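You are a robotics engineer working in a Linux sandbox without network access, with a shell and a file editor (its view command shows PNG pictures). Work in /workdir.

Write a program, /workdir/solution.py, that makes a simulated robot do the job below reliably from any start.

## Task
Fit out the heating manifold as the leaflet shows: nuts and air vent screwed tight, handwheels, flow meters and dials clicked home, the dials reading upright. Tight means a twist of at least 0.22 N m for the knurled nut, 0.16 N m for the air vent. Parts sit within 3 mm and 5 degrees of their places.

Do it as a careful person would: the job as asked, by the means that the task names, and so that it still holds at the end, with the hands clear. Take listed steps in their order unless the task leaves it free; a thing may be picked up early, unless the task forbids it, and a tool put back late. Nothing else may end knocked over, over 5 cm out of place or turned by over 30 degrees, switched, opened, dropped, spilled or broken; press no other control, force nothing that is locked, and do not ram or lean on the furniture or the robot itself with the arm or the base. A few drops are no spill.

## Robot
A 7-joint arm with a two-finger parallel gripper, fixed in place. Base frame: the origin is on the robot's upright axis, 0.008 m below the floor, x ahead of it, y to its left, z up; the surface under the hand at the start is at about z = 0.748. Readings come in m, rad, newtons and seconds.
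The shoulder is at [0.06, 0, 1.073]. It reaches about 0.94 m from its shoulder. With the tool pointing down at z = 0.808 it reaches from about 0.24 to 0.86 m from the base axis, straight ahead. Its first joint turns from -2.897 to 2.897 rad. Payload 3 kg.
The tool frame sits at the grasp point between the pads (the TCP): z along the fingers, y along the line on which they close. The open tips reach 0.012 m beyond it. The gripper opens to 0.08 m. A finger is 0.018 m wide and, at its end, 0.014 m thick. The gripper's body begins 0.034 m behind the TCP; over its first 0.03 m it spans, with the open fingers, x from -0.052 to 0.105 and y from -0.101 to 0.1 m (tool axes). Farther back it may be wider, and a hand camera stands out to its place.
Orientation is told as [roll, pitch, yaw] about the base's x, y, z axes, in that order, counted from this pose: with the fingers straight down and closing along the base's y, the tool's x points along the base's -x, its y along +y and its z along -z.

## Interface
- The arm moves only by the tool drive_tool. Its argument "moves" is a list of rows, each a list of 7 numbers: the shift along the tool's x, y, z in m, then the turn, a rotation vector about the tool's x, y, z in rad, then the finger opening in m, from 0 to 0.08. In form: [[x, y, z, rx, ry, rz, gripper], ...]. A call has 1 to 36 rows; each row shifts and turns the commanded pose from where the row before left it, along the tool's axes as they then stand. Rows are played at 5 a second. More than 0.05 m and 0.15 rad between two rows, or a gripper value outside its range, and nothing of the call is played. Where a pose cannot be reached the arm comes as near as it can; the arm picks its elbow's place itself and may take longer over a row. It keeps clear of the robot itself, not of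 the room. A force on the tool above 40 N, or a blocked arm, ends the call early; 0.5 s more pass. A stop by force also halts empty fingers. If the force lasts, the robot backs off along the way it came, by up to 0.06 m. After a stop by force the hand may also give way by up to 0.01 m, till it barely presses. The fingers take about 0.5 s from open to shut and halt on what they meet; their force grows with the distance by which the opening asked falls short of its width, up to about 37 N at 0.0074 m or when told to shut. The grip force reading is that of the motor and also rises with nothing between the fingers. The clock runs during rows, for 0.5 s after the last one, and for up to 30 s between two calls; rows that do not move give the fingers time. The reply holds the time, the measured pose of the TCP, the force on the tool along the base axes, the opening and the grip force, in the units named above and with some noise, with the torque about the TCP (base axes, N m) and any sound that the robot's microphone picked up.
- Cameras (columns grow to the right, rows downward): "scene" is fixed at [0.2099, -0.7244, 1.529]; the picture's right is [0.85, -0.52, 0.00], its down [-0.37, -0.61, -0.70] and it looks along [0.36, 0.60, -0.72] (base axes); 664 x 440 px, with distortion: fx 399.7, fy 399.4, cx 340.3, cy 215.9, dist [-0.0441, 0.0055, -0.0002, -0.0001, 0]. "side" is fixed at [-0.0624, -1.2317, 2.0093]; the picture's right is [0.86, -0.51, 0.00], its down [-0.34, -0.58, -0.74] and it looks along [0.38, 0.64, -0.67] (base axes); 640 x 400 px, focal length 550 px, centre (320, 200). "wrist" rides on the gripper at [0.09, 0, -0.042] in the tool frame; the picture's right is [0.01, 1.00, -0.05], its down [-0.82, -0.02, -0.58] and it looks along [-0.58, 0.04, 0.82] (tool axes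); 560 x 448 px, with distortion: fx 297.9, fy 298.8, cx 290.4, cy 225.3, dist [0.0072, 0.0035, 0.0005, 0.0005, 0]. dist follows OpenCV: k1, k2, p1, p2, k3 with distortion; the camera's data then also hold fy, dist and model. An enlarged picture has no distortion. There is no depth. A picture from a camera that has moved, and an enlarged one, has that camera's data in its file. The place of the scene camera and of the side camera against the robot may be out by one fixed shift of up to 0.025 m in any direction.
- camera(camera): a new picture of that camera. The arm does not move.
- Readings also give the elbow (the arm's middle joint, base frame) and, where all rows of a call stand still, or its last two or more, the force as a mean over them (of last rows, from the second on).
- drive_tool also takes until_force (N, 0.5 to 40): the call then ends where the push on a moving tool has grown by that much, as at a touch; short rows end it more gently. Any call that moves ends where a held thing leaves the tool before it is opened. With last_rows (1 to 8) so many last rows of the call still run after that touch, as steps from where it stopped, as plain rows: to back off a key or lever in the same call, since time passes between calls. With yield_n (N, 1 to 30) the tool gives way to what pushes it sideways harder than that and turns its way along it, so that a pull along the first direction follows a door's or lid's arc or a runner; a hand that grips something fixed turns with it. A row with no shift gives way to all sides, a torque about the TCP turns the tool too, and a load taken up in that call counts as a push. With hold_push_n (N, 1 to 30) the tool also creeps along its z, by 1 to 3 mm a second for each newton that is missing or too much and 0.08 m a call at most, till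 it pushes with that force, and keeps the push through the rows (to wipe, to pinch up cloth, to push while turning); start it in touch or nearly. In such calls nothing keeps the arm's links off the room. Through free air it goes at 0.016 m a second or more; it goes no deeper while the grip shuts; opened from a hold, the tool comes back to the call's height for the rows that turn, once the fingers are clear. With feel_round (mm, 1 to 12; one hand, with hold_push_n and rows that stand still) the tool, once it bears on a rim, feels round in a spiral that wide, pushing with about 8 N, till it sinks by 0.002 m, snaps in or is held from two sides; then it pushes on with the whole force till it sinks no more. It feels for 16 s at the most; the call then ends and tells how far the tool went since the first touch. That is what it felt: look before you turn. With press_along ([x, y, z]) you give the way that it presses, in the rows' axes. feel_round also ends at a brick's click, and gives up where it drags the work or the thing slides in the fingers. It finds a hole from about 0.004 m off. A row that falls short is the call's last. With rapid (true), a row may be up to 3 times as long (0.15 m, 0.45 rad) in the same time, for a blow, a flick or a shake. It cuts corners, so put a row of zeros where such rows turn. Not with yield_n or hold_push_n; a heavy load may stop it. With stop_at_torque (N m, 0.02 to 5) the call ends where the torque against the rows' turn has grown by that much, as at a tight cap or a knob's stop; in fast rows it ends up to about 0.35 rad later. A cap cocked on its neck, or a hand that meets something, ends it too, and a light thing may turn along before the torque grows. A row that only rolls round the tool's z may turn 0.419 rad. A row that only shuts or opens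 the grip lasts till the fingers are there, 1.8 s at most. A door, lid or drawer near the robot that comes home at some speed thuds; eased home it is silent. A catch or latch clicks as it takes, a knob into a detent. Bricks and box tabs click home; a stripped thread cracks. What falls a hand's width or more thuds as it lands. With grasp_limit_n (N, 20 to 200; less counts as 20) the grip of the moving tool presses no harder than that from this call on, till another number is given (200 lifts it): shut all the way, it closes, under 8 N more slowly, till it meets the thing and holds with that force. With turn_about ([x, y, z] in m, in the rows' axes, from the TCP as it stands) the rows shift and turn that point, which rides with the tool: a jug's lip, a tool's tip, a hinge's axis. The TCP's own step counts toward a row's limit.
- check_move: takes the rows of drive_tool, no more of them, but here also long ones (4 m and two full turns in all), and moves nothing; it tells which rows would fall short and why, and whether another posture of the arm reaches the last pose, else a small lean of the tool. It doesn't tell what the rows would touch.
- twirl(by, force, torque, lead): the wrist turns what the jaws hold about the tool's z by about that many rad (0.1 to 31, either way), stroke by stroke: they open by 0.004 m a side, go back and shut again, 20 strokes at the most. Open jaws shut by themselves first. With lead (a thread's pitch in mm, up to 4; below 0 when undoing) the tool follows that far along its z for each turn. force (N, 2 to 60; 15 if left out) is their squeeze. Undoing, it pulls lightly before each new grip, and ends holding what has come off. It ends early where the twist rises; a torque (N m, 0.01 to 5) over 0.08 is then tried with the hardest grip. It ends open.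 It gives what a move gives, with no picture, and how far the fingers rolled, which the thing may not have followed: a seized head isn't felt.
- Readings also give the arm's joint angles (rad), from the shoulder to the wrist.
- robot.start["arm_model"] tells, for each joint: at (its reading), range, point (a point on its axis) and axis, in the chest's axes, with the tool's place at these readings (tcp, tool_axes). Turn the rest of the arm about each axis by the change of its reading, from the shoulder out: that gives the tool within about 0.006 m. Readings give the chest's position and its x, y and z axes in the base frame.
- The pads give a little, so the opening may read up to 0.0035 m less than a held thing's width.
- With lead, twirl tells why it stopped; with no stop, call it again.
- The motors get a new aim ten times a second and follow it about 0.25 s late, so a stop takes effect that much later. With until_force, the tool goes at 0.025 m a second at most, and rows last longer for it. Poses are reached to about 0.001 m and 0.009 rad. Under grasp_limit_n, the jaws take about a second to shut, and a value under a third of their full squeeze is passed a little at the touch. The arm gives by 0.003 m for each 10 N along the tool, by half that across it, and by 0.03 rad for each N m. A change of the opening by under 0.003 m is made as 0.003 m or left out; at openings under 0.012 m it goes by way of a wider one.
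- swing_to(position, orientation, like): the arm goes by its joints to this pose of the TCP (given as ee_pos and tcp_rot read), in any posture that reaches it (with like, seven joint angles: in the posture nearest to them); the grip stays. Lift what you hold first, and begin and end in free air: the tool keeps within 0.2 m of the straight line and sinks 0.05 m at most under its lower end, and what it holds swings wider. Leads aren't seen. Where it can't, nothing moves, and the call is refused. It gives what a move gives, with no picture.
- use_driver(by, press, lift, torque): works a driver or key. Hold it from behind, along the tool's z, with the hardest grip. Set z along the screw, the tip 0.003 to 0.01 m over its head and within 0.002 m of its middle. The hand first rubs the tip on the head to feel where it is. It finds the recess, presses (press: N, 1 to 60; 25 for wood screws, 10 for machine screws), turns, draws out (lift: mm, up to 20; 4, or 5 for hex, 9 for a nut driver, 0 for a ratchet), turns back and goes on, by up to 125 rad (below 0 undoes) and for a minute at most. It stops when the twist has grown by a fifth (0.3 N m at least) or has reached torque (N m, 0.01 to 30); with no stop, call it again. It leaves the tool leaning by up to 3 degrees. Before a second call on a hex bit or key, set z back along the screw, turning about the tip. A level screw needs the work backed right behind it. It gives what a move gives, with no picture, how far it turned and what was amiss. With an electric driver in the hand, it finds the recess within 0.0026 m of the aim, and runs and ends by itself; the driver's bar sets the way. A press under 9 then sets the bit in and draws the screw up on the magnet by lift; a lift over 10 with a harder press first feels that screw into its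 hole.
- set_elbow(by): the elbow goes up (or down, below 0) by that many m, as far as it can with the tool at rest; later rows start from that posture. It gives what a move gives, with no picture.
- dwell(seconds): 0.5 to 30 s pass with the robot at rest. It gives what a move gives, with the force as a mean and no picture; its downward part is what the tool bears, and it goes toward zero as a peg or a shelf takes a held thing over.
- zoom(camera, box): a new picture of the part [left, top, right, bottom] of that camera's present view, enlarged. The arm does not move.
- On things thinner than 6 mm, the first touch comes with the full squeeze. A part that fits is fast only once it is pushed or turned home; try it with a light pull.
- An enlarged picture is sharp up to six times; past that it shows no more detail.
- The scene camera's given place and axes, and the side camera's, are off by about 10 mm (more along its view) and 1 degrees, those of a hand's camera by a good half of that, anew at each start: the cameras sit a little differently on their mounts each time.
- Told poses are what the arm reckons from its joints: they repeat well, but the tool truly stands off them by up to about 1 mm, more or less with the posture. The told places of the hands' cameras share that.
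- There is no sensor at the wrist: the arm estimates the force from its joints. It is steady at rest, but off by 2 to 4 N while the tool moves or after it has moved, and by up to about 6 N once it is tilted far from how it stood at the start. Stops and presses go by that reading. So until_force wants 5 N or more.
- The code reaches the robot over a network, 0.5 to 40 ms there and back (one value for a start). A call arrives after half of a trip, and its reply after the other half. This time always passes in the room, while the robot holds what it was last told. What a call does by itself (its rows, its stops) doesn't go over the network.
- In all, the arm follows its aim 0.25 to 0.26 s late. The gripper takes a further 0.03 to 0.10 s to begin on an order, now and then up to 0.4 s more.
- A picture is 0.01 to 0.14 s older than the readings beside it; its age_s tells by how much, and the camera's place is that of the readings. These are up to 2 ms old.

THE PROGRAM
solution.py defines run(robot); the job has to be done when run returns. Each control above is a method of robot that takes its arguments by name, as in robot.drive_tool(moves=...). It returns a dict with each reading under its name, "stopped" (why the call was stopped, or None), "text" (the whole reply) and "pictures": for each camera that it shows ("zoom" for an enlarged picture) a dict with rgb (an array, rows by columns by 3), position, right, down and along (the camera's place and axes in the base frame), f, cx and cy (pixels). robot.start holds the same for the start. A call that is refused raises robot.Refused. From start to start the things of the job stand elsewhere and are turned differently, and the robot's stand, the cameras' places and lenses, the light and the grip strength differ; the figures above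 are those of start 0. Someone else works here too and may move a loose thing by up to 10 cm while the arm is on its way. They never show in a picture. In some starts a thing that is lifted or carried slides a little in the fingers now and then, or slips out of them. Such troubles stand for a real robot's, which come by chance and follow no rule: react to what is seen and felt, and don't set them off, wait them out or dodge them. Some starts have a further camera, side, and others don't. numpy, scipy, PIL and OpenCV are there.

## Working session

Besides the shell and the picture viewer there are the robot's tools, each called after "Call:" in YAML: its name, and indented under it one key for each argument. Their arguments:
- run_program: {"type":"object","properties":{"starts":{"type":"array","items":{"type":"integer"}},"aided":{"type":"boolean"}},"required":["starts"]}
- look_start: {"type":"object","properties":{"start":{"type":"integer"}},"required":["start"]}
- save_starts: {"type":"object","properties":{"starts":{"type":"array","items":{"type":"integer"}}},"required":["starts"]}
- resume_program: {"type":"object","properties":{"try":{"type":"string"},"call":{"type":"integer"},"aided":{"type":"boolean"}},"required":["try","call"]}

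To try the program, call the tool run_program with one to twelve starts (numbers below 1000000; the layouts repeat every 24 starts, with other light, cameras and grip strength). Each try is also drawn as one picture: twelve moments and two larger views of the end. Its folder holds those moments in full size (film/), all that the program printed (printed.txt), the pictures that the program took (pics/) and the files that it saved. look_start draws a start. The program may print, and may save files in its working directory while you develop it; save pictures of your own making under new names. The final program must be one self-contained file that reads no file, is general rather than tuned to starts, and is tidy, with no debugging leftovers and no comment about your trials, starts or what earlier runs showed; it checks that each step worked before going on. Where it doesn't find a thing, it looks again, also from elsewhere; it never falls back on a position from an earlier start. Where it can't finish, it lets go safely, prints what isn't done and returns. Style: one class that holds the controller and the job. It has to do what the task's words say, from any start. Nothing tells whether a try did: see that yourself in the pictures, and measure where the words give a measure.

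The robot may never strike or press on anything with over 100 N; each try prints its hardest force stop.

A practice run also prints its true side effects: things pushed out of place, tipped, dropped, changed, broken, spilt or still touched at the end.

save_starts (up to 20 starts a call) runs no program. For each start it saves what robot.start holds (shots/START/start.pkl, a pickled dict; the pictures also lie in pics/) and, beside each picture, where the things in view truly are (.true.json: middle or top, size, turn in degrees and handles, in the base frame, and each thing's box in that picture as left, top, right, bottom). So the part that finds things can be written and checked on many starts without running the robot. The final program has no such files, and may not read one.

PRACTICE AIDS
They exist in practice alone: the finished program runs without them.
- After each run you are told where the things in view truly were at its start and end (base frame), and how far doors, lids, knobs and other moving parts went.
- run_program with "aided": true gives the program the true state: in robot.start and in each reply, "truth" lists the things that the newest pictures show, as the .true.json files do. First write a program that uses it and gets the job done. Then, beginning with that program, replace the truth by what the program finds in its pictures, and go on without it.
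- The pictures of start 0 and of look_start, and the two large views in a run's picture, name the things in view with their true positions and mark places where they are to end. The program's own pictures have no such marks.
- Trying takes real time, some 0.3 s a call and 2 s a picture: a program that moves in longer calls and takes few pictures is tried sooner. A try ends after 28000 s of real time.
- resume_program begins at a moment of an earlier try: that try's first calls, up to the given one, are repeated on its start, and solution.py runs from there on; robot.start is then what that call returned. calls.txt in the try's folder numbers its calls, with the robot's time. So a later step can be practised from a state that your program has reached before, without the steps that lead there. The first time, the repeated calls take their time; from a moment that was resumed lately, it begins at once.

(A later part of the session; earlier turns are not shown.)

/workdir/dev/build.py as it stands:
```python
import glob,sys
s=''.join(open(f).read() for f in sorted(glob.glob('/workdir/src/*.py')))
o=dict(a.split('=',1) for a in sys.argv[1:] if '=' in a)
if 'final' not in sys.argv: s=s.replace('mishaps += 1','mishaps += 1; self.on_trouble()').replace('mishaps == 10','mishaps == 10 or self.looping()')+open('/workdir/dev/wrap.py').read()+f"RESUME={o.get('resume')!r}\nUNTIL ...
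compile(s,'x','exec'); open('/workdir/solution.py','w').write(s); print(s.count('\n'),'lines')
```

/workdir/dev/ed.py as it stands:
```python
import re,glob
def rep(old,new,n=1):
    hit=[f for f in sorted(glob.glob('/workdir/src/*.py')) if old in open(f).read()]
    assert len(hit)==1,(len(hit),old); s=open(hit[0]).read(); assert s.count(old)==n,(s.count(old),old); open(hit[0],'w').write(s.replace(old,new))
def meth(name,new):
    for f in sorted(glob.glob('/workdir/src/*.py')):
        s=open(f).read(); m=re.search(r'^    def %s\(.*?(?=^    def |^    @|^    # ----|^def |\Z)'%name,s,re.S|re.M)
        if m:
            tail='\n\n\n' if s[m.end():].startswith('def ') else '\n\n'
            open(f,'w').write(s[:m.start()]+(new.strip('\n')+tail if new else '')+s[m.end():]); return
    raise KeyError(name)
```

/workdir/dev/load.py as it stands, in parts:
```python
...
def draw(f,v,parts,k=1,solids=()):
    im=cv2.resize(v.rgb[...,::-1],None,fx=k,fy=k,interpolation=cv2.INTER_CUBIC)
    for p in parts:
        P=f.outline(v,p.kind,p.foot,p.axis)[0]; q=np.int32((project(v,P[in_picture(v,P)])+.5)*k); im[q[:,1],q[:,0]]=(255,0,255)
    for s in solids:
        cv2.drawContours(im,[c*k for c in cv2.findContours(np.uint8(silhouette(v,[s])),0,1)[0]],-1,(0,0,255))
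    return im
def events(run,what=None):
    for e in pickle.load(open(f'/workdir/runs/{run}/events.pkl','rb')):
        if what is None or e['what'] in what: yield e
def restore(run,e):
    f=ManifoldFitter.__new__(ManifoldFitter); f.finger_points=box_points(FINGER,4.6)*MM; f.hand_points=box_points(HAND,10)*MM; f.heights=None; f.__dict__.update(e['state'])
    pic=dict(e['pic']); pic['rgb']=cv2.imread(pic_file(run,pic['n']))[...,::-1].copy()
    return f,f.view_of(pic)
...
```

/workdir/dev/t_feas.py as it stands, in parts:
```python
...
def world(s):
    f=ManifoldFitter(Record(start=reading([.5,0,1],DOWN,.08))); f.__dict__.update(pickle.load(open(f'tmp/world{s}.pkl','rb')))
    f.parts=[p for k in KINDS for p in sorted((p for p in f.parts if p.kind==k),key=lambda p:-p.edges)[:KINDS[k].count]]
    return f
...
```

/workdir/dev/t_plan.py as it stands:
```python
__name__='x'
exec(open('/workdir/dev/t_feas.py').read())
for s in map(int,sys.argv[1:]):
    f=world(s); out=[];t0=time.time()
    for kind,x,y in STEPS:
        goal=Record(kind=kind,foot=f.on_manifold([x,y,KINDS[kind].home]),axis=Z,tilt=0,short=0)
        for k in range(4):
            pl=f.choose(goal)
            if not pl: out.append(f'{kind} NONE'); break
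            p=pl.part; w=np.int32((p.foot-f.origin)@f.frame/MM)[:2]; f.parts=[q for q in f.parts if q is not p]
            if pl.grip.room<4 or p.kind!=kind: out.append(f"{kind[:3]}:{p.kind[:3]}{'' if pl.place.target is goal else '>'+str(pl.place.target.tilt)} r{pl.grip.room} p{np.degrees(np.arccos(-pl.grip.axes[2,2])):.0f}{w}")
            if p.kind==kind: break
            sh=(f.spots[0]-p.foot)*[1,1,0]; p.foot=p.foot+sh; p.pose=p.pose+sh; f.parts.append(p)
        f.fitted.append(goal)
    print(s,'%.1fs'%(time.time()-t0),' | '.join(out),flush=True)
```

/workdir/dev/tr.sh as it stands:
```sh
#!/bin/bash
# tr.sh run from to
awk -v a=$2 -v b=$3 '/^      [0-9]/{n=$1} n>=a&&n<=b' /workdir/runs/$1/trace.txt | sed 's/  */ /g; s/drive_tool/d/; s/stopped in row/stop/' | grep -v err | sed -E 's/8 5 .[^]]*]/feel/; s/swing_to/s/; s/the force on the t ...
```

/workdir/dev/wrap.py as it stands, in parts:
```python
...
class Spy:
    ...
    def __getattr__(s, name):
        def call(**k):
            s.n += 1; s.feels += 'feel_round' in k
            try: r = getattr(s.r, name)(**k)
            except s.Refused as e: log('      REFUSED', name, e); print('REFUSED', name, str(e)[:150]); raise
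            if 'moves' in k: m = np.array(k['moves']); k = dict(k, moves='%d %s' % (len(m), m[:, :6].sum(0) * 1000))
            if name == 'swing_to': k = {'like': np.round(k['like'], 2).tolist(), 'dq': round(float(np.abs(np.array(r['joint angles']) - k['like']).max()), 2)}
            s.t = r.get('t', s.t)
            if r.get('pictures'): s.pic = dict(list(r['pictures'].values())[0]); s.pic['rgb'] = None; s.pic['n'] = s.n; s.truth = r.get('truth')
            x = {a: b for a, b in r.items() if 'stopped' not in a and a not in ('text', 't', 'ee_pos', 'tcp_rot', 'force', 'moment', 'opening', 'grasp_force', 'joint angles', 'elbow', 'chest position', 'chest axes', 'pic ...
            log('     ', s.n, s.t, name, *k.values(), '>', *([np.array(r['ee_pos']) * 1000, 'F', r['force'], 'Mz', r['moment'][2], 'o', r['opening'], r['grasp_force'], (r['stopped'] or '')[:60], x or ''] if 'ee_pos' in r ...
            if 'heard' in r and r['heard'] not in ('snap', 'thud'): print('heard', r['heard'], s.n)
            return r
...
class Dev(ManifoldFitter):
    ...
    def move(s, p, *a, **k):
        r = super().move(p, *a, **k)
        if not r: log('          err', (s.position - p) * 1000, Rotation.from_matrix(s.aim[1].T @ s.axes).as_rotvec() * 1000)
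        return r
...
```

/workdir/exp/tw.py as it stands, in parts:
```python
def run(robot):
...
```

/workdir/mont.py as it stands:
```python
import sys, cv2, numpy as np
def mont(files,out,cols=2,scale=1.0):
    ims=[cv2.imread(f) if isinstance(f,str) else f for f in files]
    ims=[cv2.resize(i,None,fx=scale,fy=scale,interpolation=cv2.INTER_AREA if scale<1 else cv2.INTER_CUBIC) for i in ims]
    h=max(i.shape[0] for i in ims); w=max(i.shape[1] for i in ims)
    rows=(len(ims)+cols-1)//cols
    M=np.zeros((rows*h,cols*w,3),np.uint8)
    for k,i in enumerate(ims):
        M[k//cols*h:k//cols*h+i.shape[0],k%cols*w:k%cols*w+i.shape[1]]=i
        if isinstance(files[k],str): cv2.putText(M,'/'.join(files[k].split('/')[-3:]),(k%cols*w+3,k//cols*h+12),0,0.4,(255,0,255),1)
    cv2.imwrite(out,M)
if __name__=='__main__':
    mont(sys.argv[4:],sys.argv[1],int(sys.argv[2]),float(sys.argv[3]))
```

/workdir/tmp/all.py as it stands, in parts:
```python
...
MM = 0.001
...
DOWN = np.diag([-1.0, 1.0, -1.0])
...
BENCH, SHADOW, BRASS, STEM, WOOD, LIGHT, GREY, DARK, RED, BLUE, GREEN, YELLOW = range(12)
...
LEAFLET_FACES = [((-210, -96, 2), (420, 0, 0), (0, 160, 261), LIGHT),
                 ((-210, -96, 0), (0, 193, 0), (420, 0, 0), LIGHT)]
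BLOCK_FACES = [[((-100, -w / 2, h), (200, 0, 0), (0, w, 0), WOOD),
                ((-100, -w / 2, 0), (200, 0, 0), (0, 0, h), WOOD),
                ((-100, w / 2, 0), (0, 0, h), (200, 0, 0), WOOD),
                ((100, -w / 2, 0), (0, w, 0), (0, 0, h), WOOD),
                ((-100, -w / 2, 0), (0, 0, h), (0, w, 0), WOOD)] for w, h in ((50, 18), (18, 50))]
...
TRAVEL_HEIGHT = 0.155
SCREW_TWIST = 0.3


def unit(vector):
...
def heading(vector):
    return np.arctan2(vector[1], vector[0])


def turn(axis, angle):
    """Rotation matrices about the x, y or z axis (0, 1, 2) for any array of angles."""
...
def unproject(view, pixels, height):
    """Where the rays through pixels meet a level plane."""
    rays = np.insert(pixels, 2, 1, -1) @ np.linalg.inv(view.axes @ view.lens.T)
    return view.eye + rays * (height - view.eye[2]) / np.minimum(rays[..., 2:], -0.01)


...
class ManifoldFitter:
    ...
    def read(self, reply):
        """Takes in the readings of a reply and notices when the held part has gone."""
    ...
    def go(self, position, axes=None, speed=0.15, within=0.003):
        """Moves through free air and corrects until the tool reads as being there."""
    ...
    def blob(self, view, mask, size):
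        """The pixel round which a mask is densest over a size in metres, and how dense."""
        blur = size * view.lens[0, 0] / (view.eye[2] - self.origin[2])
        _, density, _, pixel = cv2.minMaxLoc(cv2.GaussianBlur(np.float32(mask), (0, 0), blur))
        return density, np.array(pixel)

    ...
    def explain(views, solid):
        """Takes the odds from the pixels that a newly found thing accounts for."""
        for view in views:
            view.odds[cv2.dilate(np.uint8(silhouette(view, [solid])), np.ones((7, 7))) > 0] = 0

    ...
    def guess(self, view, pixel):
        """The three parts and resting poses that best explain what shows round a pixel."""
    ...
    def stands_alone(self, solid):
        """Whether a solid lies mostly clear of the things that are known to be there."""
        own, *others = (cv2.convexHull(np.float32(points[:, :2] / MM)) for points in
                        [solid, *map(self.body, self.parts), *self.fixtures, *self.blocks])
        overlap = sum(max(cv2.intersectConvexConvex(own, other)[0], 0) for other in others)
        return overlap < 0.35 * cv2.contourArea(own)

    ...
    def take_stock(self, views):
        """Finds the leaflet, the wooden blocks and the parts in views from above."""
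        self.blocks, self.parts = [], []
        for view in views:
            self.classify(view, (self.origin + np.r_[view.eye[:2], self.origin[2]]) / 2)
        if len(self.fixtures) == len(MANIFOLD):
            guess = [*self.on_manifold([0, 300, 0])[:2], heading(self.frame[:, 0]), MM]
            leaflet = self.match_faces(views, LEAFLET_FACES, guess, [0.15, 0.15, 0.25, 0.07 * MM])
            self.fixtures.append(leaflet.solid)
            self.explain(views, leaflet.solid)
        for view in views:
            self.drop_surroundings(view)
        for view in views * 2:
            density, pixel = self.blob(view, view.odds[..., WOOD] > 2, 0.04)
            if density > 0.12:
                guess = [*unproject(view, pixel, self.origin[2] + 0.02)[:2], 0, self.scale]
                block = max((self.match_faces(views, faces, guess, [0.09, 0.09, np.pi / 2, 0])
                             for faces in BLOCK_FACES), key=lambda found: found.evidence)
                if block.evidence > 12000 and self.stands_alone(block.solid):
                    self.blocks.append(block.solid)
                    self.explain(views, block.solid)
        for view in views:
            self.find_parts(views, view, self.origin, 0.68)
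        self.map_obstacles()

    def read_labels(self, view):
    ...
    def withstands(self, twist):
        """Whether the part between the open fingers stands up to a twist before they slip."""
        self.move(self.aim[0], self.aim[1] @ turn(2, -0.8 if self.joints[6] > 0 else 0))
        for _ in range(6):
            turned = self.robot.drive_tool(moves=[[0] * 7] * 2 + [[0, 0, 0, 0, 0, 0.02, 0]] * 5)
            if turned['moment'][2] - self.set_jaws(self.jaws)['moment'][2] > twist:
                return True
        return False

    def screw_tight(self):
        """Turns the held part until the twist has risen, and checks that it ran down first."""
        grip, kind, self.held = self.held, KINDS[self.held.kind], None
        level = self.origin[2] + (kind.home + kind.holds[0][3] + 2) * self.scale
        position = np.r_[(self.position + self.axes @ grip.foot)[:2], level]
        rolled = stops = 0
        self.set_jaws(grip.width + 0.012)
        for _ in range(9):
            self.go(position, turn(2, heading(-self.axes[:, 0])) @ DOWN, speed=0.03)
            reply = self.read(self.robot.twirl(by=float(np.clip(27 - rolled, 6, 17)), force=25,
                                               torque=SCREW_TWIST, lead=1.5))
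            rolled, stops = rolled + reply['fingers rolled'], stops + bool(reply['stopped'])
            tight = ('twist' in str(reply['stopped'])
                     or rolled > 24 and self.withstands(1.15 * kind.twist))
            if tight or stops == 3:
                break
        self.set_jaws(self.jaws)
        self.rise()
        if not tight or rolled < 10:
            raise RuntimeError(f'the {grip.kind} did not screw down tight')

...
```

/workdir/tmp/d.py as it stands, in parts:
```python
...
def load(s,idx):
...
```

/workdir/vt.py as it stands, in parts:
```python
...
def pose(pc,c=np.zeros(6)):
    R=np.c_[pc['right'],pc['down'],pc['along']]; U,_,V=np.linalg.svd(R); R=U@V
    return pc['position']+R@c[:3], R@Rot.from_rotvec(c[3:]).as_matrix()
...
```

```bash
cd /workdir && cat > tmp/e.py <<'EOF'
exec(open('dev/ed.py').read())
rep("""        self.move(self.aim[0], self.aim[1] @ turn(2, -0.8 if self.joints[6] > 0 else 0))
""","")
rep("""            self.go(position, turn(2, heading(-self.axes[:, 0])) @ DOWN, speed=0.03)
""","""            unwind = np.clip(self.joints[6] - STROKE_START, -3, 3)
            self.go(position, turn(2, heading(-self.axes[:, 0]) + unwind) @ DOWN, speed=0.03)
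""")
rep("""SCREW_TWIST = 0.3
""","""SCREW_TWIST = 0.3
STROKE_START = -2.0     # the last joint's angle from which screwing strokes stay off its ends
""")
EOF
python tmp/e.py
sed -i "s/'o', r\['opening'\], r\['grasp_force'\],/'o', r['opening'], r['grasp_force'], *(['q', np.round(r['joint angles'], 1).tolist()] if name == 'twirl' or 'limit' in (r['stopped'] or '') else []),/" dev/wrap.py
grep -n "passed its limit" runs/027_start7[79]/trace.txt | cut -c1-330; cat dev/t_why.py
```

```text
runs/027_start77/trace.txt:609:      372 1139.0 drive_tool 34 [ 0.  0. 40.  0.  0.  0.] 28 > [589.1 215.3 862.4] F [-0.7, 0.4, -0.4] Mz 0.19 o 0.0 0.0 stopped in row 27: the force on the tool passed its limit at {'heard': 'snap'}
runs/027_start79/trace.txt:338:      217 790.1 twirl 17.0 25 0.3 1.5 > [635.7  46.2 834.5] F [0.8, 0.1, 1.7] Mz 0.07 o 0.0307 14.1 the force on the tool passed its limit at 40 N (the readings {'fingers rolled': 8.727, 'strokes': 4}
exec(open('/workdir/dev/load.py').read())
import collections
for a in sys.argv[1:]:
    run,kind=a.split(':')
    f=ManifoldFitter(Record(start=reading([.5,0,1],DOWN,.08))); f.__dict__.update(pickle.load(open(f'runs/{run}/end.pkl','rb')))
    S=f.fixtures[-1]; print('leaflet',np.int32((S-f.origin)@f.frame/MM).tolist(),f.scale, 'origin',f.origin,np.degrees(heading(f.frame[:,1])))
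    for p in f.parts:
        if not p.kind.startswith(kind): continue
        f.map_obstacles(p); print(p.kind,p.tilt,p.pose,(p.foot-f.origin)@f.frame/MM,'bearing',heading(p.foot))
        C=collections.Counter()
        for g in f.grips(p):
            fr=f.room(g.position+f.fingers(g.opening)@g.axes.T); hr=f.room(g.position-.003*Z+f.hand_points@g.axes.T)
            ik=len(inverse(g.position,g.axes))>0; ik2=len(inverse(f.overhead(g.position,g.axes),g.axes))>0; r=bool(f.reach(g.position,g.axes))
            C[(fr>0,hr,ik,ik2,r)]+=1
            if fr and hr>=1 and ik: print('  yaw %.0f lean %.0f'%(np.degrees(heading(g.axes[:,0]@f.frame)),np.degrees(np.arccos(-g.axes[2,2]))),'camup' if g.axes[2,0]>0 else 'camdown',g.level,'%.3f'%g.opening,fr,hr,ik2,r) if C[(fr>0,hr,ik,ik2,r)]<4 else 0
        for k in sorted(C): print(k,C[k])
```

```bash
cd /workdir && cat > tmp/t1.py <<'EOF'
__name__='x'
exec(open('/workdir/dev/t_feas.py').read())
for s in (1,6,8,9,10):
    f=world(s)
    print(s, sorted((p.kind[:3],p.tilt) for p in f.parts))
EOF
python tmp/t1.py; ls -la tmp/world*.pkl | head -3
```

```text
1 [('blu', 0), ('flo', 99), ('flo', 99), ('flo', 99), ('gre', 0), ('knu', 0), ('knu', 0), ('knu', 0), ('pre', 0), ('the', 0), ('val', 0), ('val', 0), ('val', 0), ('yel', 0)]
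6 [('air', 90), ('flo', 99), ('flo', 99), ('flo', 99), ('gre', 0), ('knu', 0), ('knu', 0), ('knu', 0), ('pre', 0), ('val', 0), ('val', 0), ('val', 0), ('yel', 0)]
8 [('air', 90), ('blu', 0), ('flo', 99), ('flo', 99), ('flo', 99), ('gre', 0), ('knu', 0), ('knu', 0), ('knu', 0), ('pre', 0), ('the', 0), ('val', 0), ('val', 0), ('yel', 0)]
9 [('air', 90), ('blu', 0), ('flo', 99), ('flo', 99), ('flo', 99), ('gre', 0), ('knu', 0), ('knu', 0), ('pre', 0), ('val', 0), ('val', 0), ('val', 0), ('yel', 0)]
10 [('air', 90), ('blu', 0), ('flo', 99), ('flo', 99), ('flo', 99), ('gre', 0), ('knu', 0), ('knu', 0), ('knu', 0), ('pre', 0), ('the', 0), ('val', 0), ('val', 0), ('yel', 0)]
-rw-r--r-- 1 agent agent 10176 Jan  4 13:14 tmp/world0.pkl
-rw-r--r-- 1 agent agent  9918 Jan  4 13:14 tmp/world1.pkl
-rw-r--r-- 1 agent agent  9924 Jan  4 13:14 tmp/world10.pkl
```

```bash
cd /workdir && for p in 0:027_start96 1:024_start97 2:027_start74 3:027_start75 4:024_start52 5:024_start53 6:024_start54 7:027_start79 8:027_start80 9:024_start57 10:024_start58 11:024_start59; do cp runs/${p#*:}/state0.pkl tmp/world${p%:*}.pkl; done; cat dev/t_stock.py; cat runs/027_start77/printed.txt | head; (python dev/t_plan.py 0 1 2 3 4 5 6 7 8 9 10 11 > tmp/o1.txt &) ; python dev/t_stock.py 027_start77:44; sleep 20; cat tmp/o1.txt
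```

```text
exec(open('/workdir/dev/load.py').read())
# t_stock run[:call] ... : replays surveys and compares with the truth
L=[]
for a in sys.argv[1:]:
    run,*n=a.split(':'); EE=list(events(run,['survey']))
    K=5 if int(run[:3])<16 else 6
    for i in range(0,len(EE)-K+1,K):
        E=EE[i:i+K]; N=E[-1]['pic']['n']
        if n and str(N) not in n: continue
        R=[restore(run,e) for e in E]; f=R[-1][0]; V=[r[1] for r in R]; t0=time.time(); f.take_stock(V); out=[]
        T={tuple(t['centre']):kind_of(t) for e in E for t in e['truth'] or [] if kind_of(t) in KINDS and t['centre'][2]<f.origin[2]+.06}
        for p in f.parts:
            mid=p.foot+p.axis*PROFILES[p.kind][-1][1]/2*f.scale; c=[c for c in T if T[c]==p.kind and np.linalg.norm(c-mid)<.008]
            if c: T.pop(c[0])
            if not c and E[0]["truth"] or p.edges<.8: out.append(f"{'' if c else 'FALSE '}{p.kind[:3]}{p.tilt}{np.int32((p.foot-f.origin)@f.frame/MM)[:2]} {p.evidence:.0f} c{p.colours:.1f} e{p.edges:.2f};")
        B=[t['centre'] for e in E for t in e['truth'] or [] if 'block' in t['name'] or 'rack' in t['name']]
        print(run,N,'%.0fs'%(time.time()-t0),len(f.blocks),*out,*[f'MISS {k}{np.int32((c-f.origin)@f.frame/MM)}' for c,k in T.items()],flush=True)
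        if n: L+=[draw(f,v,f.parts,1,f.blocks+f.fixtures[-1:]) for v in (V if len(sys.argv)==2 else (V[1],V[0],V[-1]))]
if L: mont(L,'tmp/a.png',3,1)
survey 44 2 {'air': 2, 'flo': -1}
trouble 95 the fingers did not close on the knurled nut
|Vf|V|V|K|K|K|As|B|G|Y|F|Fs|Fs|P|T fitted 15 t 1141 real 1252 cpu 159 yaw -84.4
027_start77 44 72s 2 FALSE air90[271  79] 5382 c3.6 e0.66; FALSE air90[241  95] 4348 c3.5 e0.79;
0 26.0s flo:flo>None r3 p15[ 76 159]
1 20.4s 
2 23.7s blu:blu>0 r3 p10[-92 103] | flo:the>None r5 p25[292 180]
```

View /workdir/tmp/a.png

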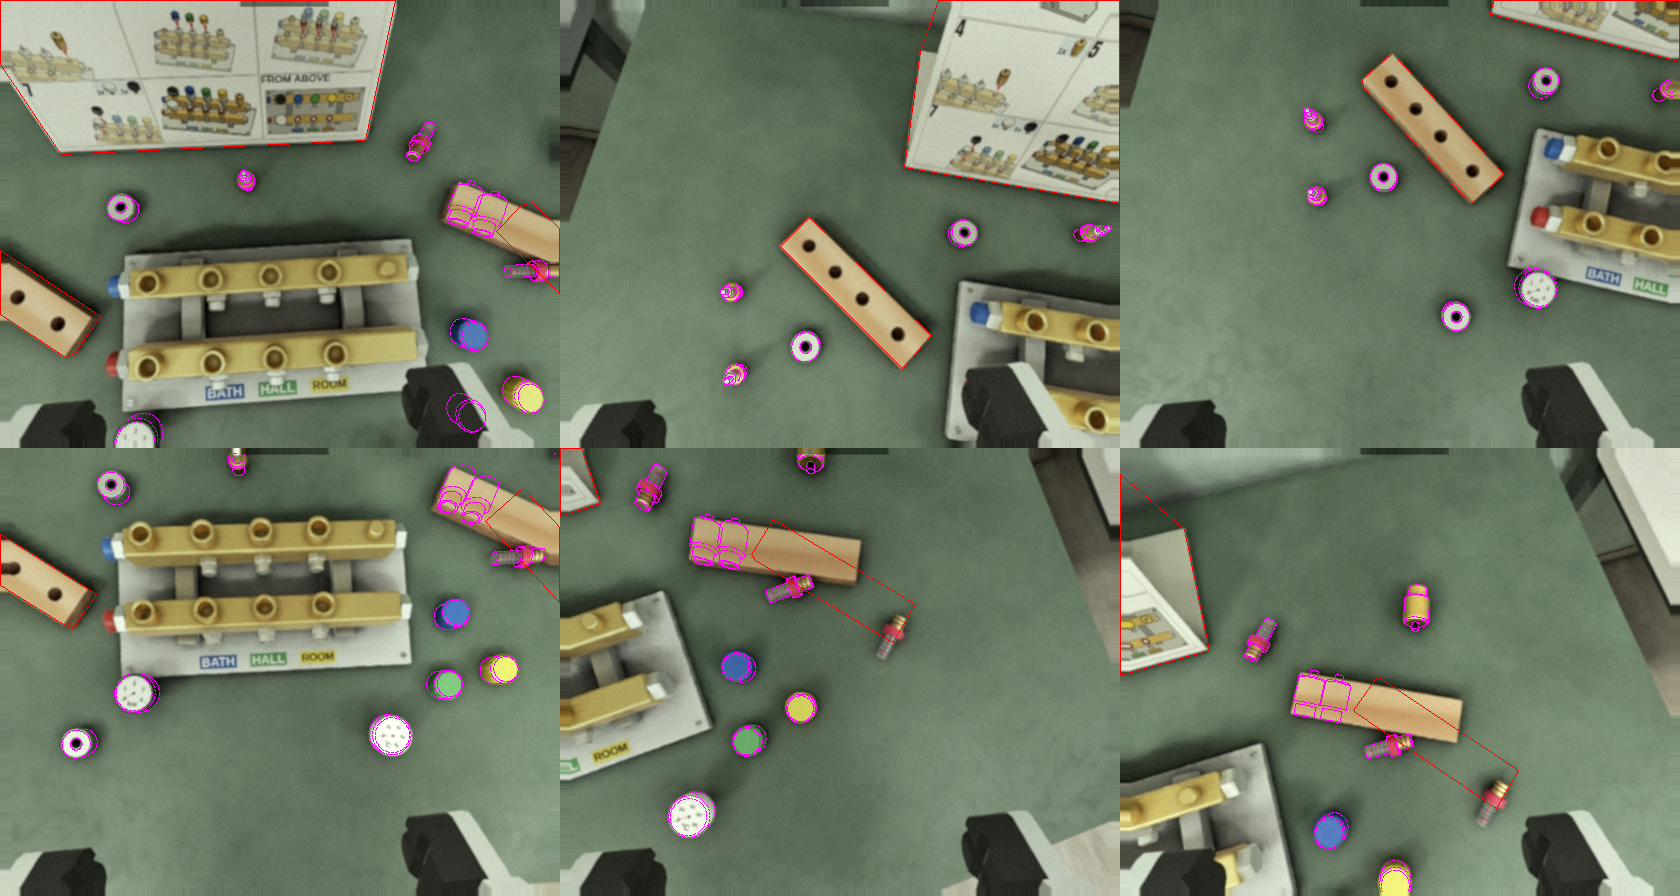

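```bash
cd /workdir && cat tmp/o1.txt; cat > dev/t_block.py <<'EOF'
exec(open('/workdir/dev/load.py').read())
# t_block run[:call] : block fits in first surveys
L=[]
class B(ManifoldFitter):
    def find_parts(s,*a): pass
    def map_obstacles(s,*a): pass
    def match_faces(s,views,faces,guess,span):
        r=super().match_faces(views,faces,guess,span)
        if faces is not LEAFLET_FACES:
            if not hasattr(s,'odds0'): s.odds0=[v.odds[...,WOOD].copy() for v in views]
            s.out.append(f"{np.int32((np.r_[guess[:2],0]-s.origin)@s.frame/MM)[:2]}>{np.int32((np.r_[r.pose[:2],0]-s.origin)@s.frame/MM)[:2]} {r.evidence:.0f}")
        return r
for a in sys.argv[1:]:
    run,*n=a.split(':'); EE=list(events(run,['survey']))
    for i in range(0,len(EE)-5,6):
        E=EE[i:i+6]; N=E[-1]['pic']['n']
        if n and str(N) not in n: continue
        R=[restore(run,e) for e in E]; f=R[-1][0]; f.__class__=B; f.out=[]; V=[r[1] for r in R]; f.take_stock(V)
        print(run,N,len(f.blocks),*f.out,sep=' | ',flush=True)
        if n:
            for k in (1,4,5): L+=[draw(f,V[k],[],1,f.blocks)]
            for k in (1,4,5): L+=[cv2.cvtColor(np.uint8(np.clip(f.odds0[k]*20+100,0,255)),cv2.COLOR_GRAY2BGR)]
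if L: mont(L,'tmp/a.png',3,1)
EOF
python dev/t_block.py 027_start77:44
```

```text
0 26.0s flo:flo>None r3 p15[ 76 159]
1 20.4s 
2 23.7s blu:blu>0 r3 p10[-92 103] | flo:the>None r5 p25[292 180]
3 27.1s flo:flo>None r3 p10[ 66 136]
4 23.8s 
5 14.9s 
027_start77 | 44 | 2 | [ 331 -118]>[387  18] 17363 | [ 331 -118]>[374  23] 13168 | [-303   33]>[-314   43] 102558 | [-303   33]>[-326   43] 46796 | [272 105]>[331  78] 52201 | [272 105]>[342  77] 27003 | [273 107]>[331  78] 52230 | [273 107]>[342  78] 26949 | [ 331 -118]>[401  12] -1851 | [ 331 -118]>[418 -15] -221 | [272 105]>[331  78] 52201 | [272 105]>[342  77] 27003 | [273 107]>[331  78] 52230 | [273 107]>[342  78] 26949
```

View /workdir/tmp/a.png

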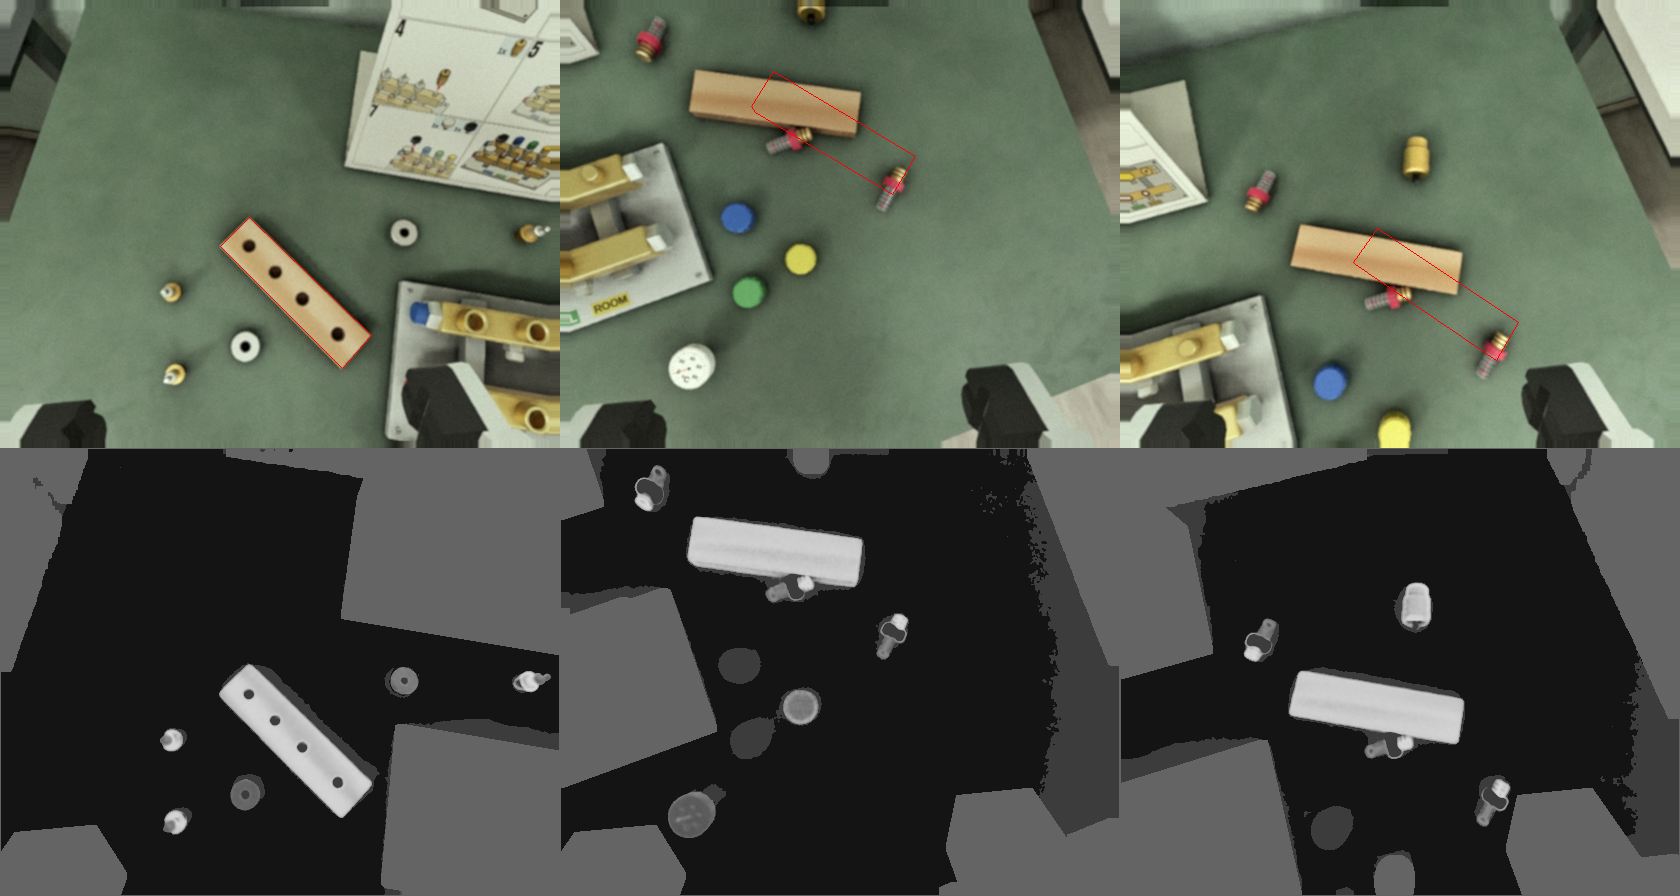

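```bash
cd /workdir && cat > tmp/e.py <<'EOF'
exec(open('dev/ed.py').read())
rep("""        for view in views * 2:
            density, pixel = self.blob(view, view.odds[..., WOOD] > 2, 0.04)
            if density > 0.12:
                guess = [*unproject(view, pixel, self.origin[2] + 0.02)[:2], 0, self.scale]
                block = max((self.match_faces(views, faces, guess, [0.09, 0.09, np.pi / 2, 0])
                             for faces in BLOCK_FACES), key=lambda found: found.evidence)
                if block.evidence > 12000 and self.stands_alone(block.solid):
                    self.blocks.append(block.solid)
                    self.explain(views, block.solid)
        for view in views:
            self.find_parts(views, view, self.origin, 0.68)
        self.map_obstacles()
""","""        self.find_blocks(views)
        for view in views:
            self.find_parts(views, view, self.origin, 0.68)
        self.map_obstacles()

    def find_blocks(self, views):
        \"\"\"Finds the wooden blocks, starting from wherever the most wood shows.\"\"\"
        untried = views * 2
        while untried:
            blobs = [self.blob(view, view.odds[..., WOOD] > 2, 0.04) for view in untried]
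            index = np.argmax([density for density, _ in blobs])
            view, (density, pixel) = untried.pop(index), blobs[index]
            if density < 0.12:
                break
            guess = [*unproject(view, pixel, self.origin[2] + 0.02)[:2], 0, self.scale]
            block = max((self.match_faces(views, faces, guess, [0.09, 0.09, np.pi / 2, 0])
                         for faces in BLOCK_FACES), key=lambda found: found.evidence)
            if block.evidence > 12000 and self.stands_alone(block.solid):
                self.blocks.append(block.solid)
                self.explain(views, block.solid)
""")
EOF
python tmp/e.py; cat tmp/o1.txt; dev/tr.sh 027_start77 86 97 200; sed -i 's/s.out.append(f"{np.int32((np.r_\[guess\[:2\],0\]-s.origin)@s.frame\/MM)\[:2\]}>/s.out.append(f"/' dev/t_block.py; (python dev/t_block.py $(cd runs; ls -d 027*) > tmp/o2.txt &) ; python dev/t_block.py $(cd runs; ls -d 024*) | cut -c1-200; cut -c1-200 tmp/o2.txt
```

```text
0 26.0s flo:flo>None r3 p15[ 76 159]
1 20.4s 
2 23.7s blu:blu>0 r3 p10[-92 103] | flo:the>None r5 p25[292 180]
3 27.1s flo:flo>None r3 p10[ 66 136]
4 23.8s 
5 14.9s 
6 17.2s air:air>None r2 p22[449 138] | gre:gre r3 p0[203 -17]
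7 26.4s 
 86 177.4 d 2 [0. 0. 0. 0. 0. 0.] > [688.3 35.5 845.4] F [0.2, -0.2, 0.1] Mz 0.24 o 0.0246 0.1 
 87 179.1 d 6 [ 16.8 -0.2 -94.5 0. 0. 0. ] > [688.3 35.3 940.2] F [-1.2, 0.2, -0.5] Mz -0.05 o 0.0246 0.0 
STEP 3 knurled nut (-60, 40) after call 87 t 179.1
 88 184.2 s [0.68, 0.02, -0.0, 2.42, 0.0, 0.71, 0.69] 0.07 > [438.6 309. 941.1] F [-0.6, -0.7, 0.9] Mz 0.15 o 0.0246 0.1 
 89 186.1 d 2 [0. 0. 0. 0. 0. 0.] > [438.6 309.1 941.1] F [-1.4, -0.8, 0.6] Mz -0.02 o 0.0468 0.1 
 90 187.8 d 6 [-54. -7.8 106.6 0. 0. 0. ] > [492.5 301.5 834.5] F [-0.6, 0.3, 0.8] Mz 0.19 o 0.0468 0.0 
 91 187.8 camera wrist >
 inspect knurled nut 0 moved [ 0.6 -0.1 0. ] e1.23 c5.4 13
 plan knurled nut [-226.7 -174.4 0. ] room 5 pitch 0 level 12 to seat
 92 190.7 d 6 [ 53.7 3.8 0.3 0. 0. 196.3] > [438.9 309.3 834.4] F [-0.3, -0.5, 0.2] Mz 0.14 o 0.0468 0.0 
 93 194.3 d 15 [ 0. 0. 74.1 0. 0. 0. ] 10 > [439.2 309.8 760.8] F [-0.1, 1.1, -0.5] Mz 0.15 o 0.0468 0.1 
 94 195.4 d 2 [0. 0. 0. 0. 0. 0.] > [438.7 309.4 760.7] F [-0.6, 0.3, -0.8] Mz 0.03 o 0.0 22.2 
 95 196.5 d 2 [0. 0. 0. 0. 0. 0.] > [438.8 309.4 760.7] F [-0.5, 0.4, -0.8] Mz 0.03 o 0.0474 0.2 
 TROUBLE the fingers did not close on the knurled nut [-227. -174.7 13.8]
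 96 199.0 d 10 [ 0.4 0.3 -181. 0. 0. 0. ] > [438.6 309.5 941.4] F [-0.1, 0.4, 0.5] Mz 0.04 o 0.0474 0.1 
 97 205.3 s [0.11, -0.07, -0.06, 2.43, 0.09, 0.08, -3.25] 0.13 > [ 647.6 23.5 1076.7] F [-0.2, -1.4, 1.3] Mz 0.29 o 0.0474 0.1 
Still running in the background as job /tmp/bash_jobs.1000/6892a118207c (pid 8479).
```

```bash
cd /workdir; cat /tmp/bash_jobs.1000/6892a118207c/rc; tail -n +26 /tmp/bash_jobs.1000/6892a118207c/stdout; cut -c1-200 tmp/o2.txt; cat tmp/o1.txt | tail -4; ps aux | grep python | head
```

```text
0
024_start51 | 38 | 2 | [302  87] 109482 | [306  85] 60781 | [-354   37] 109399 | [-364   29] 50232 | [143 -82] 6380 | [122 -83] 2408 | [143 -80] 6327 | [122 -81] 2413 | [143 -80] 6327 | [122 -81] 2413
024_start51 | 137 | 2 | [303  87] 152050 | [303  84] 74679 | [-354   37] 105331 | [-353   23] 48401 | [140 -82] 6431 | [151 -68] 4405 | [140 -82] 6374 | [153 -63] 4405 | [140 -82] 6374 | [153 -63] 440
024_start52 | 37 | 2 | [-350   60] 91383 | [-352   56] 44190 | [318 106] 91482 | [322  98] 49942 | [ 258 -285] -27523 | [ 244 -273] -10347 | [ 258 -285] -27523 | [ 244 -273] -10347
024_start53 | 37 | 2 | [331  77] 114331 | [330  77] 60801 | [-316   44] 105786 | [-316   42] 50175 | [471 259] -21044 | [471 279] -4151 | [471 259] -21044 | [471 279] -4151
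024_start54 | 37 | 2 | [-271   42] 156892 | [-270   32] 82155 | [311  79] 43857 | [303  64] 53054 | [320  79] -12308 | [304  64] 0 | [320  79] -12309 | [303  64] 0 | [320  79] -12309 | [303  64] 0
024_start54 | 114 | 2 | [-271   43] 87360 | [-271   37] 42260 | [305  80] 86309 | [304  65] 98047 | [305  80] -16212 | [304  65] 0 | [305  80] -16212 | [304  65] 0 | [305  80] -16274 | [304  65] 0 | [
024_start54 | 141 | 2 | [-271   43] 161961 | [-260   39] 82116 | [299  80] 45389 | [303  64] 53041 | [327  80] -11222 | [349  89] -2811 | [299  80] -10990 | [303  64] 0 | [299  80] -10990 | [303  64] 
024_start55 | 37 | 2 | [-358   46] 99132 | [-353   33] 47198 | [289  23] 97323 | [297  22] 42304 | [530 185] -18482 | [535 151] -4863 | [530 185] -18482 | [535 151] -4863
024_start55 | 208 | 2 | [289  23] 186652 | [285  17] 95904 | [-358   46] 99787 | [-349   48] 52948 | [289  23] 0 | [281  12] -2369 | [289  23] 0 | [281  12] -2369 | [289  23] 0 | [281  12] -2369
024_start56 | 37 | 2 | [320  37] 126657 | [316  26] 60925 | [-356   78] 87832 | [-355   68] 40111 | [ 488 -115] -18560 | [ 478 -122] -5416 | [ 488 -115] -18560 | [ 478 -122] -5416
024_start56 | 260 | 2 | [320  37] 171384 | [314  31] 93334 | [-356   78] 44047 | [-364   58] 18785
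024_start57 | 38 | 2 | [267 115] 81417 | [264 111] 45811 | [-337  111] 42084 | [-334  108] 18717 | [536 115] -34720 | [428  23] -12742 | [536 115] -34720 | [428  23] -12742
024_start58 | 37 | 2 | [-352   41] 92165 | [-349   44] 42497 | [325 131] 47230 | [327 127] 24309 | [115  -8] 602 | [121 -15] -293 | [119  -8] 197 | [170 -90] -3151 | [119  -8] 197 | [170 -90] -3151 | 
024_start58 | 348 | 2 | [-352   41] 93872 | [-339   46] 48859 | [325 131] 89713 | [334 122] 43072
024_start59 | 37 | 2 | [297 103] 176633 | [294 102] 101854 | [-286   84] 133455 | [-279   72] 65751 | [ 307 -257] -55421 | [ 242 -131] -26529 | [ 307 -257] -55421 | [ 242 -131] -26529 | [ 304 -255] -5
024_start72 | 37 | 2 | [-302   36] 140046 | [-310   42] 65345 | [332 118] 55235 | [334 116] 27083 | [129 -40] -13596 | [202 -97] -13824 | [129 -40] -13596 | [202 -97] -13824
024_start72 | 153 | 2 | [333 119] 143716 | [342 110] 77008 | [-302   37] 98501 | [-303   29] 44758
024_start72 | 377 | 2 | [333 119] 143506 | [338 122] 76901 | [-302   37] 98483 | [-303   29] 44750
024_start97 | 37 | 2 | [-360   96] 48453 | [-365   81] 51967 | [344  76] 34327 | [351  63] 43550 | [ 508 -383] 0 | [ 484 -380] 0
027_start74 | 46 | 2 | [-336   90] 112859 | [-337   84] 60331 | [341  64] 113107 | [341  45] 55048 | [ 209 -119] -34259 | [ 195 -121] -10980 | [ 209 -119] -34259 | [ 195 -121] -10980 | [ 204 -130] -34
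027_start74 | 74 | 2 | [342  64] 163264 | [338  59] 87886 | [-336   90] 113308 | [-325   93] 65535 | [ 250 -256] -31774 | [ 240 -267] -12607 | [ 254 -257] -31750 | [ 240 -267] -12533 | [ 254 -257] -31
027_start74 | 375 | 2 | [342  64] 163362 | [347  43] 88150 | [-337   90] 113166 | [-330   71] 63084
027_start75 | 45 | 2 | [302  88] 106209 | [296  85] 58692 | [-354   36] 105395 | [-353   24] 48295 | [143 -80] 6354 | [151 -66] 3795 | [143 -80] 6354 | [151 -66] 3795 | [144 -74] 6289 | [151 -66] 3789
027_start75 | 168 | 2 | [302  88] 147560 | [301  85] 72862 | [-354   36] 102320 | [-354   23] 46946 | [143 -80] 6009 | [143 -55] 4544 | [143 -80] 6009 | [143 -55] 4544 | [143 -80] 6083 | [143 -55] 455
027_start75 | 201 | 2 | [-354   36] 106513 | [-365   29] 51347 | [302  88] 50556 | [298  86] 20735 | [143 -80] 7579 | [143 -75] 3324 | [143 -80] 7494 | [142 -77] 3306 | [143 -80] 7494 | [142 -77] 3306
027_start75 | 242 | 2 | [302  88] 106048 | [296  85] 58563 | [-354   36] 105715 | [-352   24] 48672 | [143 -80] 7088 | [150 -68] 3988 | [143 -80] 7088 | [150 -68] 3988 | [143 -80] 7139 | [151 -67] 402
027_start75 | 290 | 2 | [302  88] 147336 | [301  85] 72542 | [-354   37] 102426 | [-354   23] 46998 | [143 -81] -3391 | [142 -67] 327 | [154 -69] -3238 | [142 -66] 303 | [154 -69] -3238 | [142 -66] 30
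027_start75 | 351 | 2 | [302  88] 146908 | [302  85] 72232 | [-354   36] 101817 | [-354   23] 46744
027_start75 | 470 | 2 | [302  88] 147770 | [302  85] 72728 | [-354   37] 101988 | [-354   23] 46723
027_start77 | 44 | 2 | [331  78] 108528 | [325  80] 56670 | [-314   43] 102704 | [-316   40] 46837 | [473 262] -21921 | [446 257] -6052 | [473 262] -21921 | [446 257] -6052 | [ 457 -295] -20868 | [ 43
027_start77 | 116 | 2 | [331  78] 155552 | [324  66] 88049 | [-314   43] 98610 | [-318   30] 43531 | [500 225] -30742 | [485 231] -13869 | [499 226] -30685 | [579 341] -10119 | [499 226] -30685 | [579
027_start79 | 44 | 2 | [290  23] 178345 | [280  18] 95386 | [-358   46] 96023 | [-352   32] 46345 | [518 203] -16868 | [530 165] -3020 | [518 203] -16868 | [530 165] -3020 | [520 203] -16805 | [530 16
027_start79 | 99 | 2 | [290  24] 178262 | [279  23] 90089 | [-358   46] 95409 | [-352   29] 50214 | [532 187] -21716 | [520 176] -4269 | [532 187] -21716 | [520 176] -4269 | [532 194] -21715 | [520 17
027_start80 | 44 | 2 | [319  36] 87337 | [316  24] 39506 | [-357   79] 43300 | [-351   91] 16821 | [ 482 -117] -12881 | [ 478 -113] -3893
027_start96 | 46 | 2 | [-303   37] 102736 | [-306   26] 48525 | [332 119] 57165 | [336 116] 27917 | [ 444 -303] -9623 | [ 448 -299] -1949 | [ 444 -303] -9623 | [ 448 -299] -1949 | [113  -5] -3508 | [ 
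027_start74 | 46 | 2 | [-336   90] 112859 | [-337   84] 60331 | [341  64] 113107 | [341  45] 55048 | [ 209 -119] -34259 | [ 195 -121] -10980 | [ 209 -119] -34259 | [ 195 -121] -10980 | [ 204 -130] -34
027_start74 | 74 | 2 | [342  64] 163264 | [338  59] 87886 | [-336   90] 113308 | [-325   93] 65535 | [ 250 -256] -31774 | [ 240 -267] -12607 | [ 254 -257] -31750 | [ 240 -267] -12533 | [ 254 -257] -31
027_start74 | 375 | 2 | [342  64] 163362 | [347  43] 88150 | [-337   90] 113166 | [-330   71] 63084
027_start75 | 45 | 2 | [302  88] 106209 | [296  85] 58692 | [-354   36] 105395 | [-353   24] 48295 | [143 -80] 6354 | [151 -66] 3795 | [143 -80] 6354 | [151 -66] 3795 | [144 -74] 6289 | [151 -66] 3789
027_start75 | 168 | 2 | [302  88] 147560 | [301  85] 72862 | [-354   36] 102320 | [-354   23] 46946 | [143 -80] 6009 | [143 -55] 4544 | [143 -80] 6009 | [143 -55] 4544 | [143 -80] 6083 | [143 -55] 455
027_start75 | 201 | 2 | [-354   36] 106513 | [-365   29] 51347 | [302  88] 50556 | [298  86] 20735 | [143 -80] 7579 | [143 -75] 3324 | [143 -80] 7494 | [142 -77] 3306 | [143 -80] 7494 | [142 -77] 3306
027_start75 | 242 | 2 | [302  88] 106048 | [296  85] 58563 | [-354   36] 105715 | [-352   24] 48672 | [143 -80] 7088 | [150 -68] 3988 | [143 -80] 7088 | [150 -68] 3988 | [143 -80] 7139 | [151 -67] 402
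027_start75 | 290 | 2 | [302  88] 147336 | [301  85] 72542 | [-354   37] 102426 | [-354   23] 46998 | [143 -81] -3391 | [142 -67] 327 | [154 -69] -3238 | [142 -66] 303 | [154 -69] -3238 | [142 -66] 30
027_start75 | 351 | 2 | [302  88] 146908 | [302  85] 72232 | [-354   36] 101817 | [-354   23] 46744
027_start75 | 470 | 2 | [302  88] 147770 | [302  85] 72728 | [-354   37] 101988 | [-354   23] 46723
027_start77 | 44 | 2 | [331  78] 108528 | [325  80] 56670 | [-314   43] 102704 | [-316   40] 46837 | [473 262] -21921 | [446 257] -6052 | [473 262] -21921 | [446 257] -6052 | [ 457 -295] -20868 | [ 43
027_start77 | 116 | 2 | [331  78] 155552 | [324  66] 88049 | [-314   43] 98610 | [-318   30] 43531 | [500 225] -30742 | [485 231] -13869 | [499 226] -30685 | [579 341] -10119 | [499 226] -30685 | [579
027_start79 | 44 | 2 | [290  23] 178345 | [280  18] 95386 | [-358   46] 96023 | [-352   32] 46345 | [518 203] -16868 | [530 165] -3020 | [518 203] -16868 | [530 165] -3020 | [520 203] -16805 | [530 16
027_start79 | 99 | 2 | [290  24] 178262 | [279  23] 90089 | [-358   46] 95409 | [-352   29] 50214 | [532 187] -21716 | [520 176] -4269 | [532 187] -21716 | [520 176] -4269 | [532 194] -21715 | [520 17
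027_start80 | 44 | 2 | [319  36] 87337 | [316  24] 39506 | [-357   79] 43300 | [-351   91] 16821 | [ 482 -117] -12881 | [ 478 -113] -3893
027_start96 | 46 | 2 | [-303   37] 102736 | [-306   26] 48525 | [332 119] 57165 | [336 116] 27917 | [ 444 -303] -9623 | [ 448 -299] -1949 | [ 444 -303] -9623 | [ 448 -299] -1949 | [113  -5] -3508 | [ 
8 30.4s yel:pre>None r4 p30[ 34 102]
9 35.1s 
10 34.2s 
11 41.2s knu:knu>0 r2 p5[ -8 114]
agent     8626  0.0  0.0   4320  2604 ?        S    17:59   0:00 grep python
```

```bash
cd /workdir && cat > tmp/e.py <<'EOF'
exec(open('dev/ed.py').read())
rep("block.evidence > 12000","block.evidence > 18000")
EOF
python tmp/e.py; cp -r src tmp/src_v4; python dev/build.py; grep -n "'q'" dev/wrap.py | cut -c1-80
```

```text
1487 lines
21:            log('     ', s.n, s.t, name, *k.values(), '>', *([np.array(r['ee_
```

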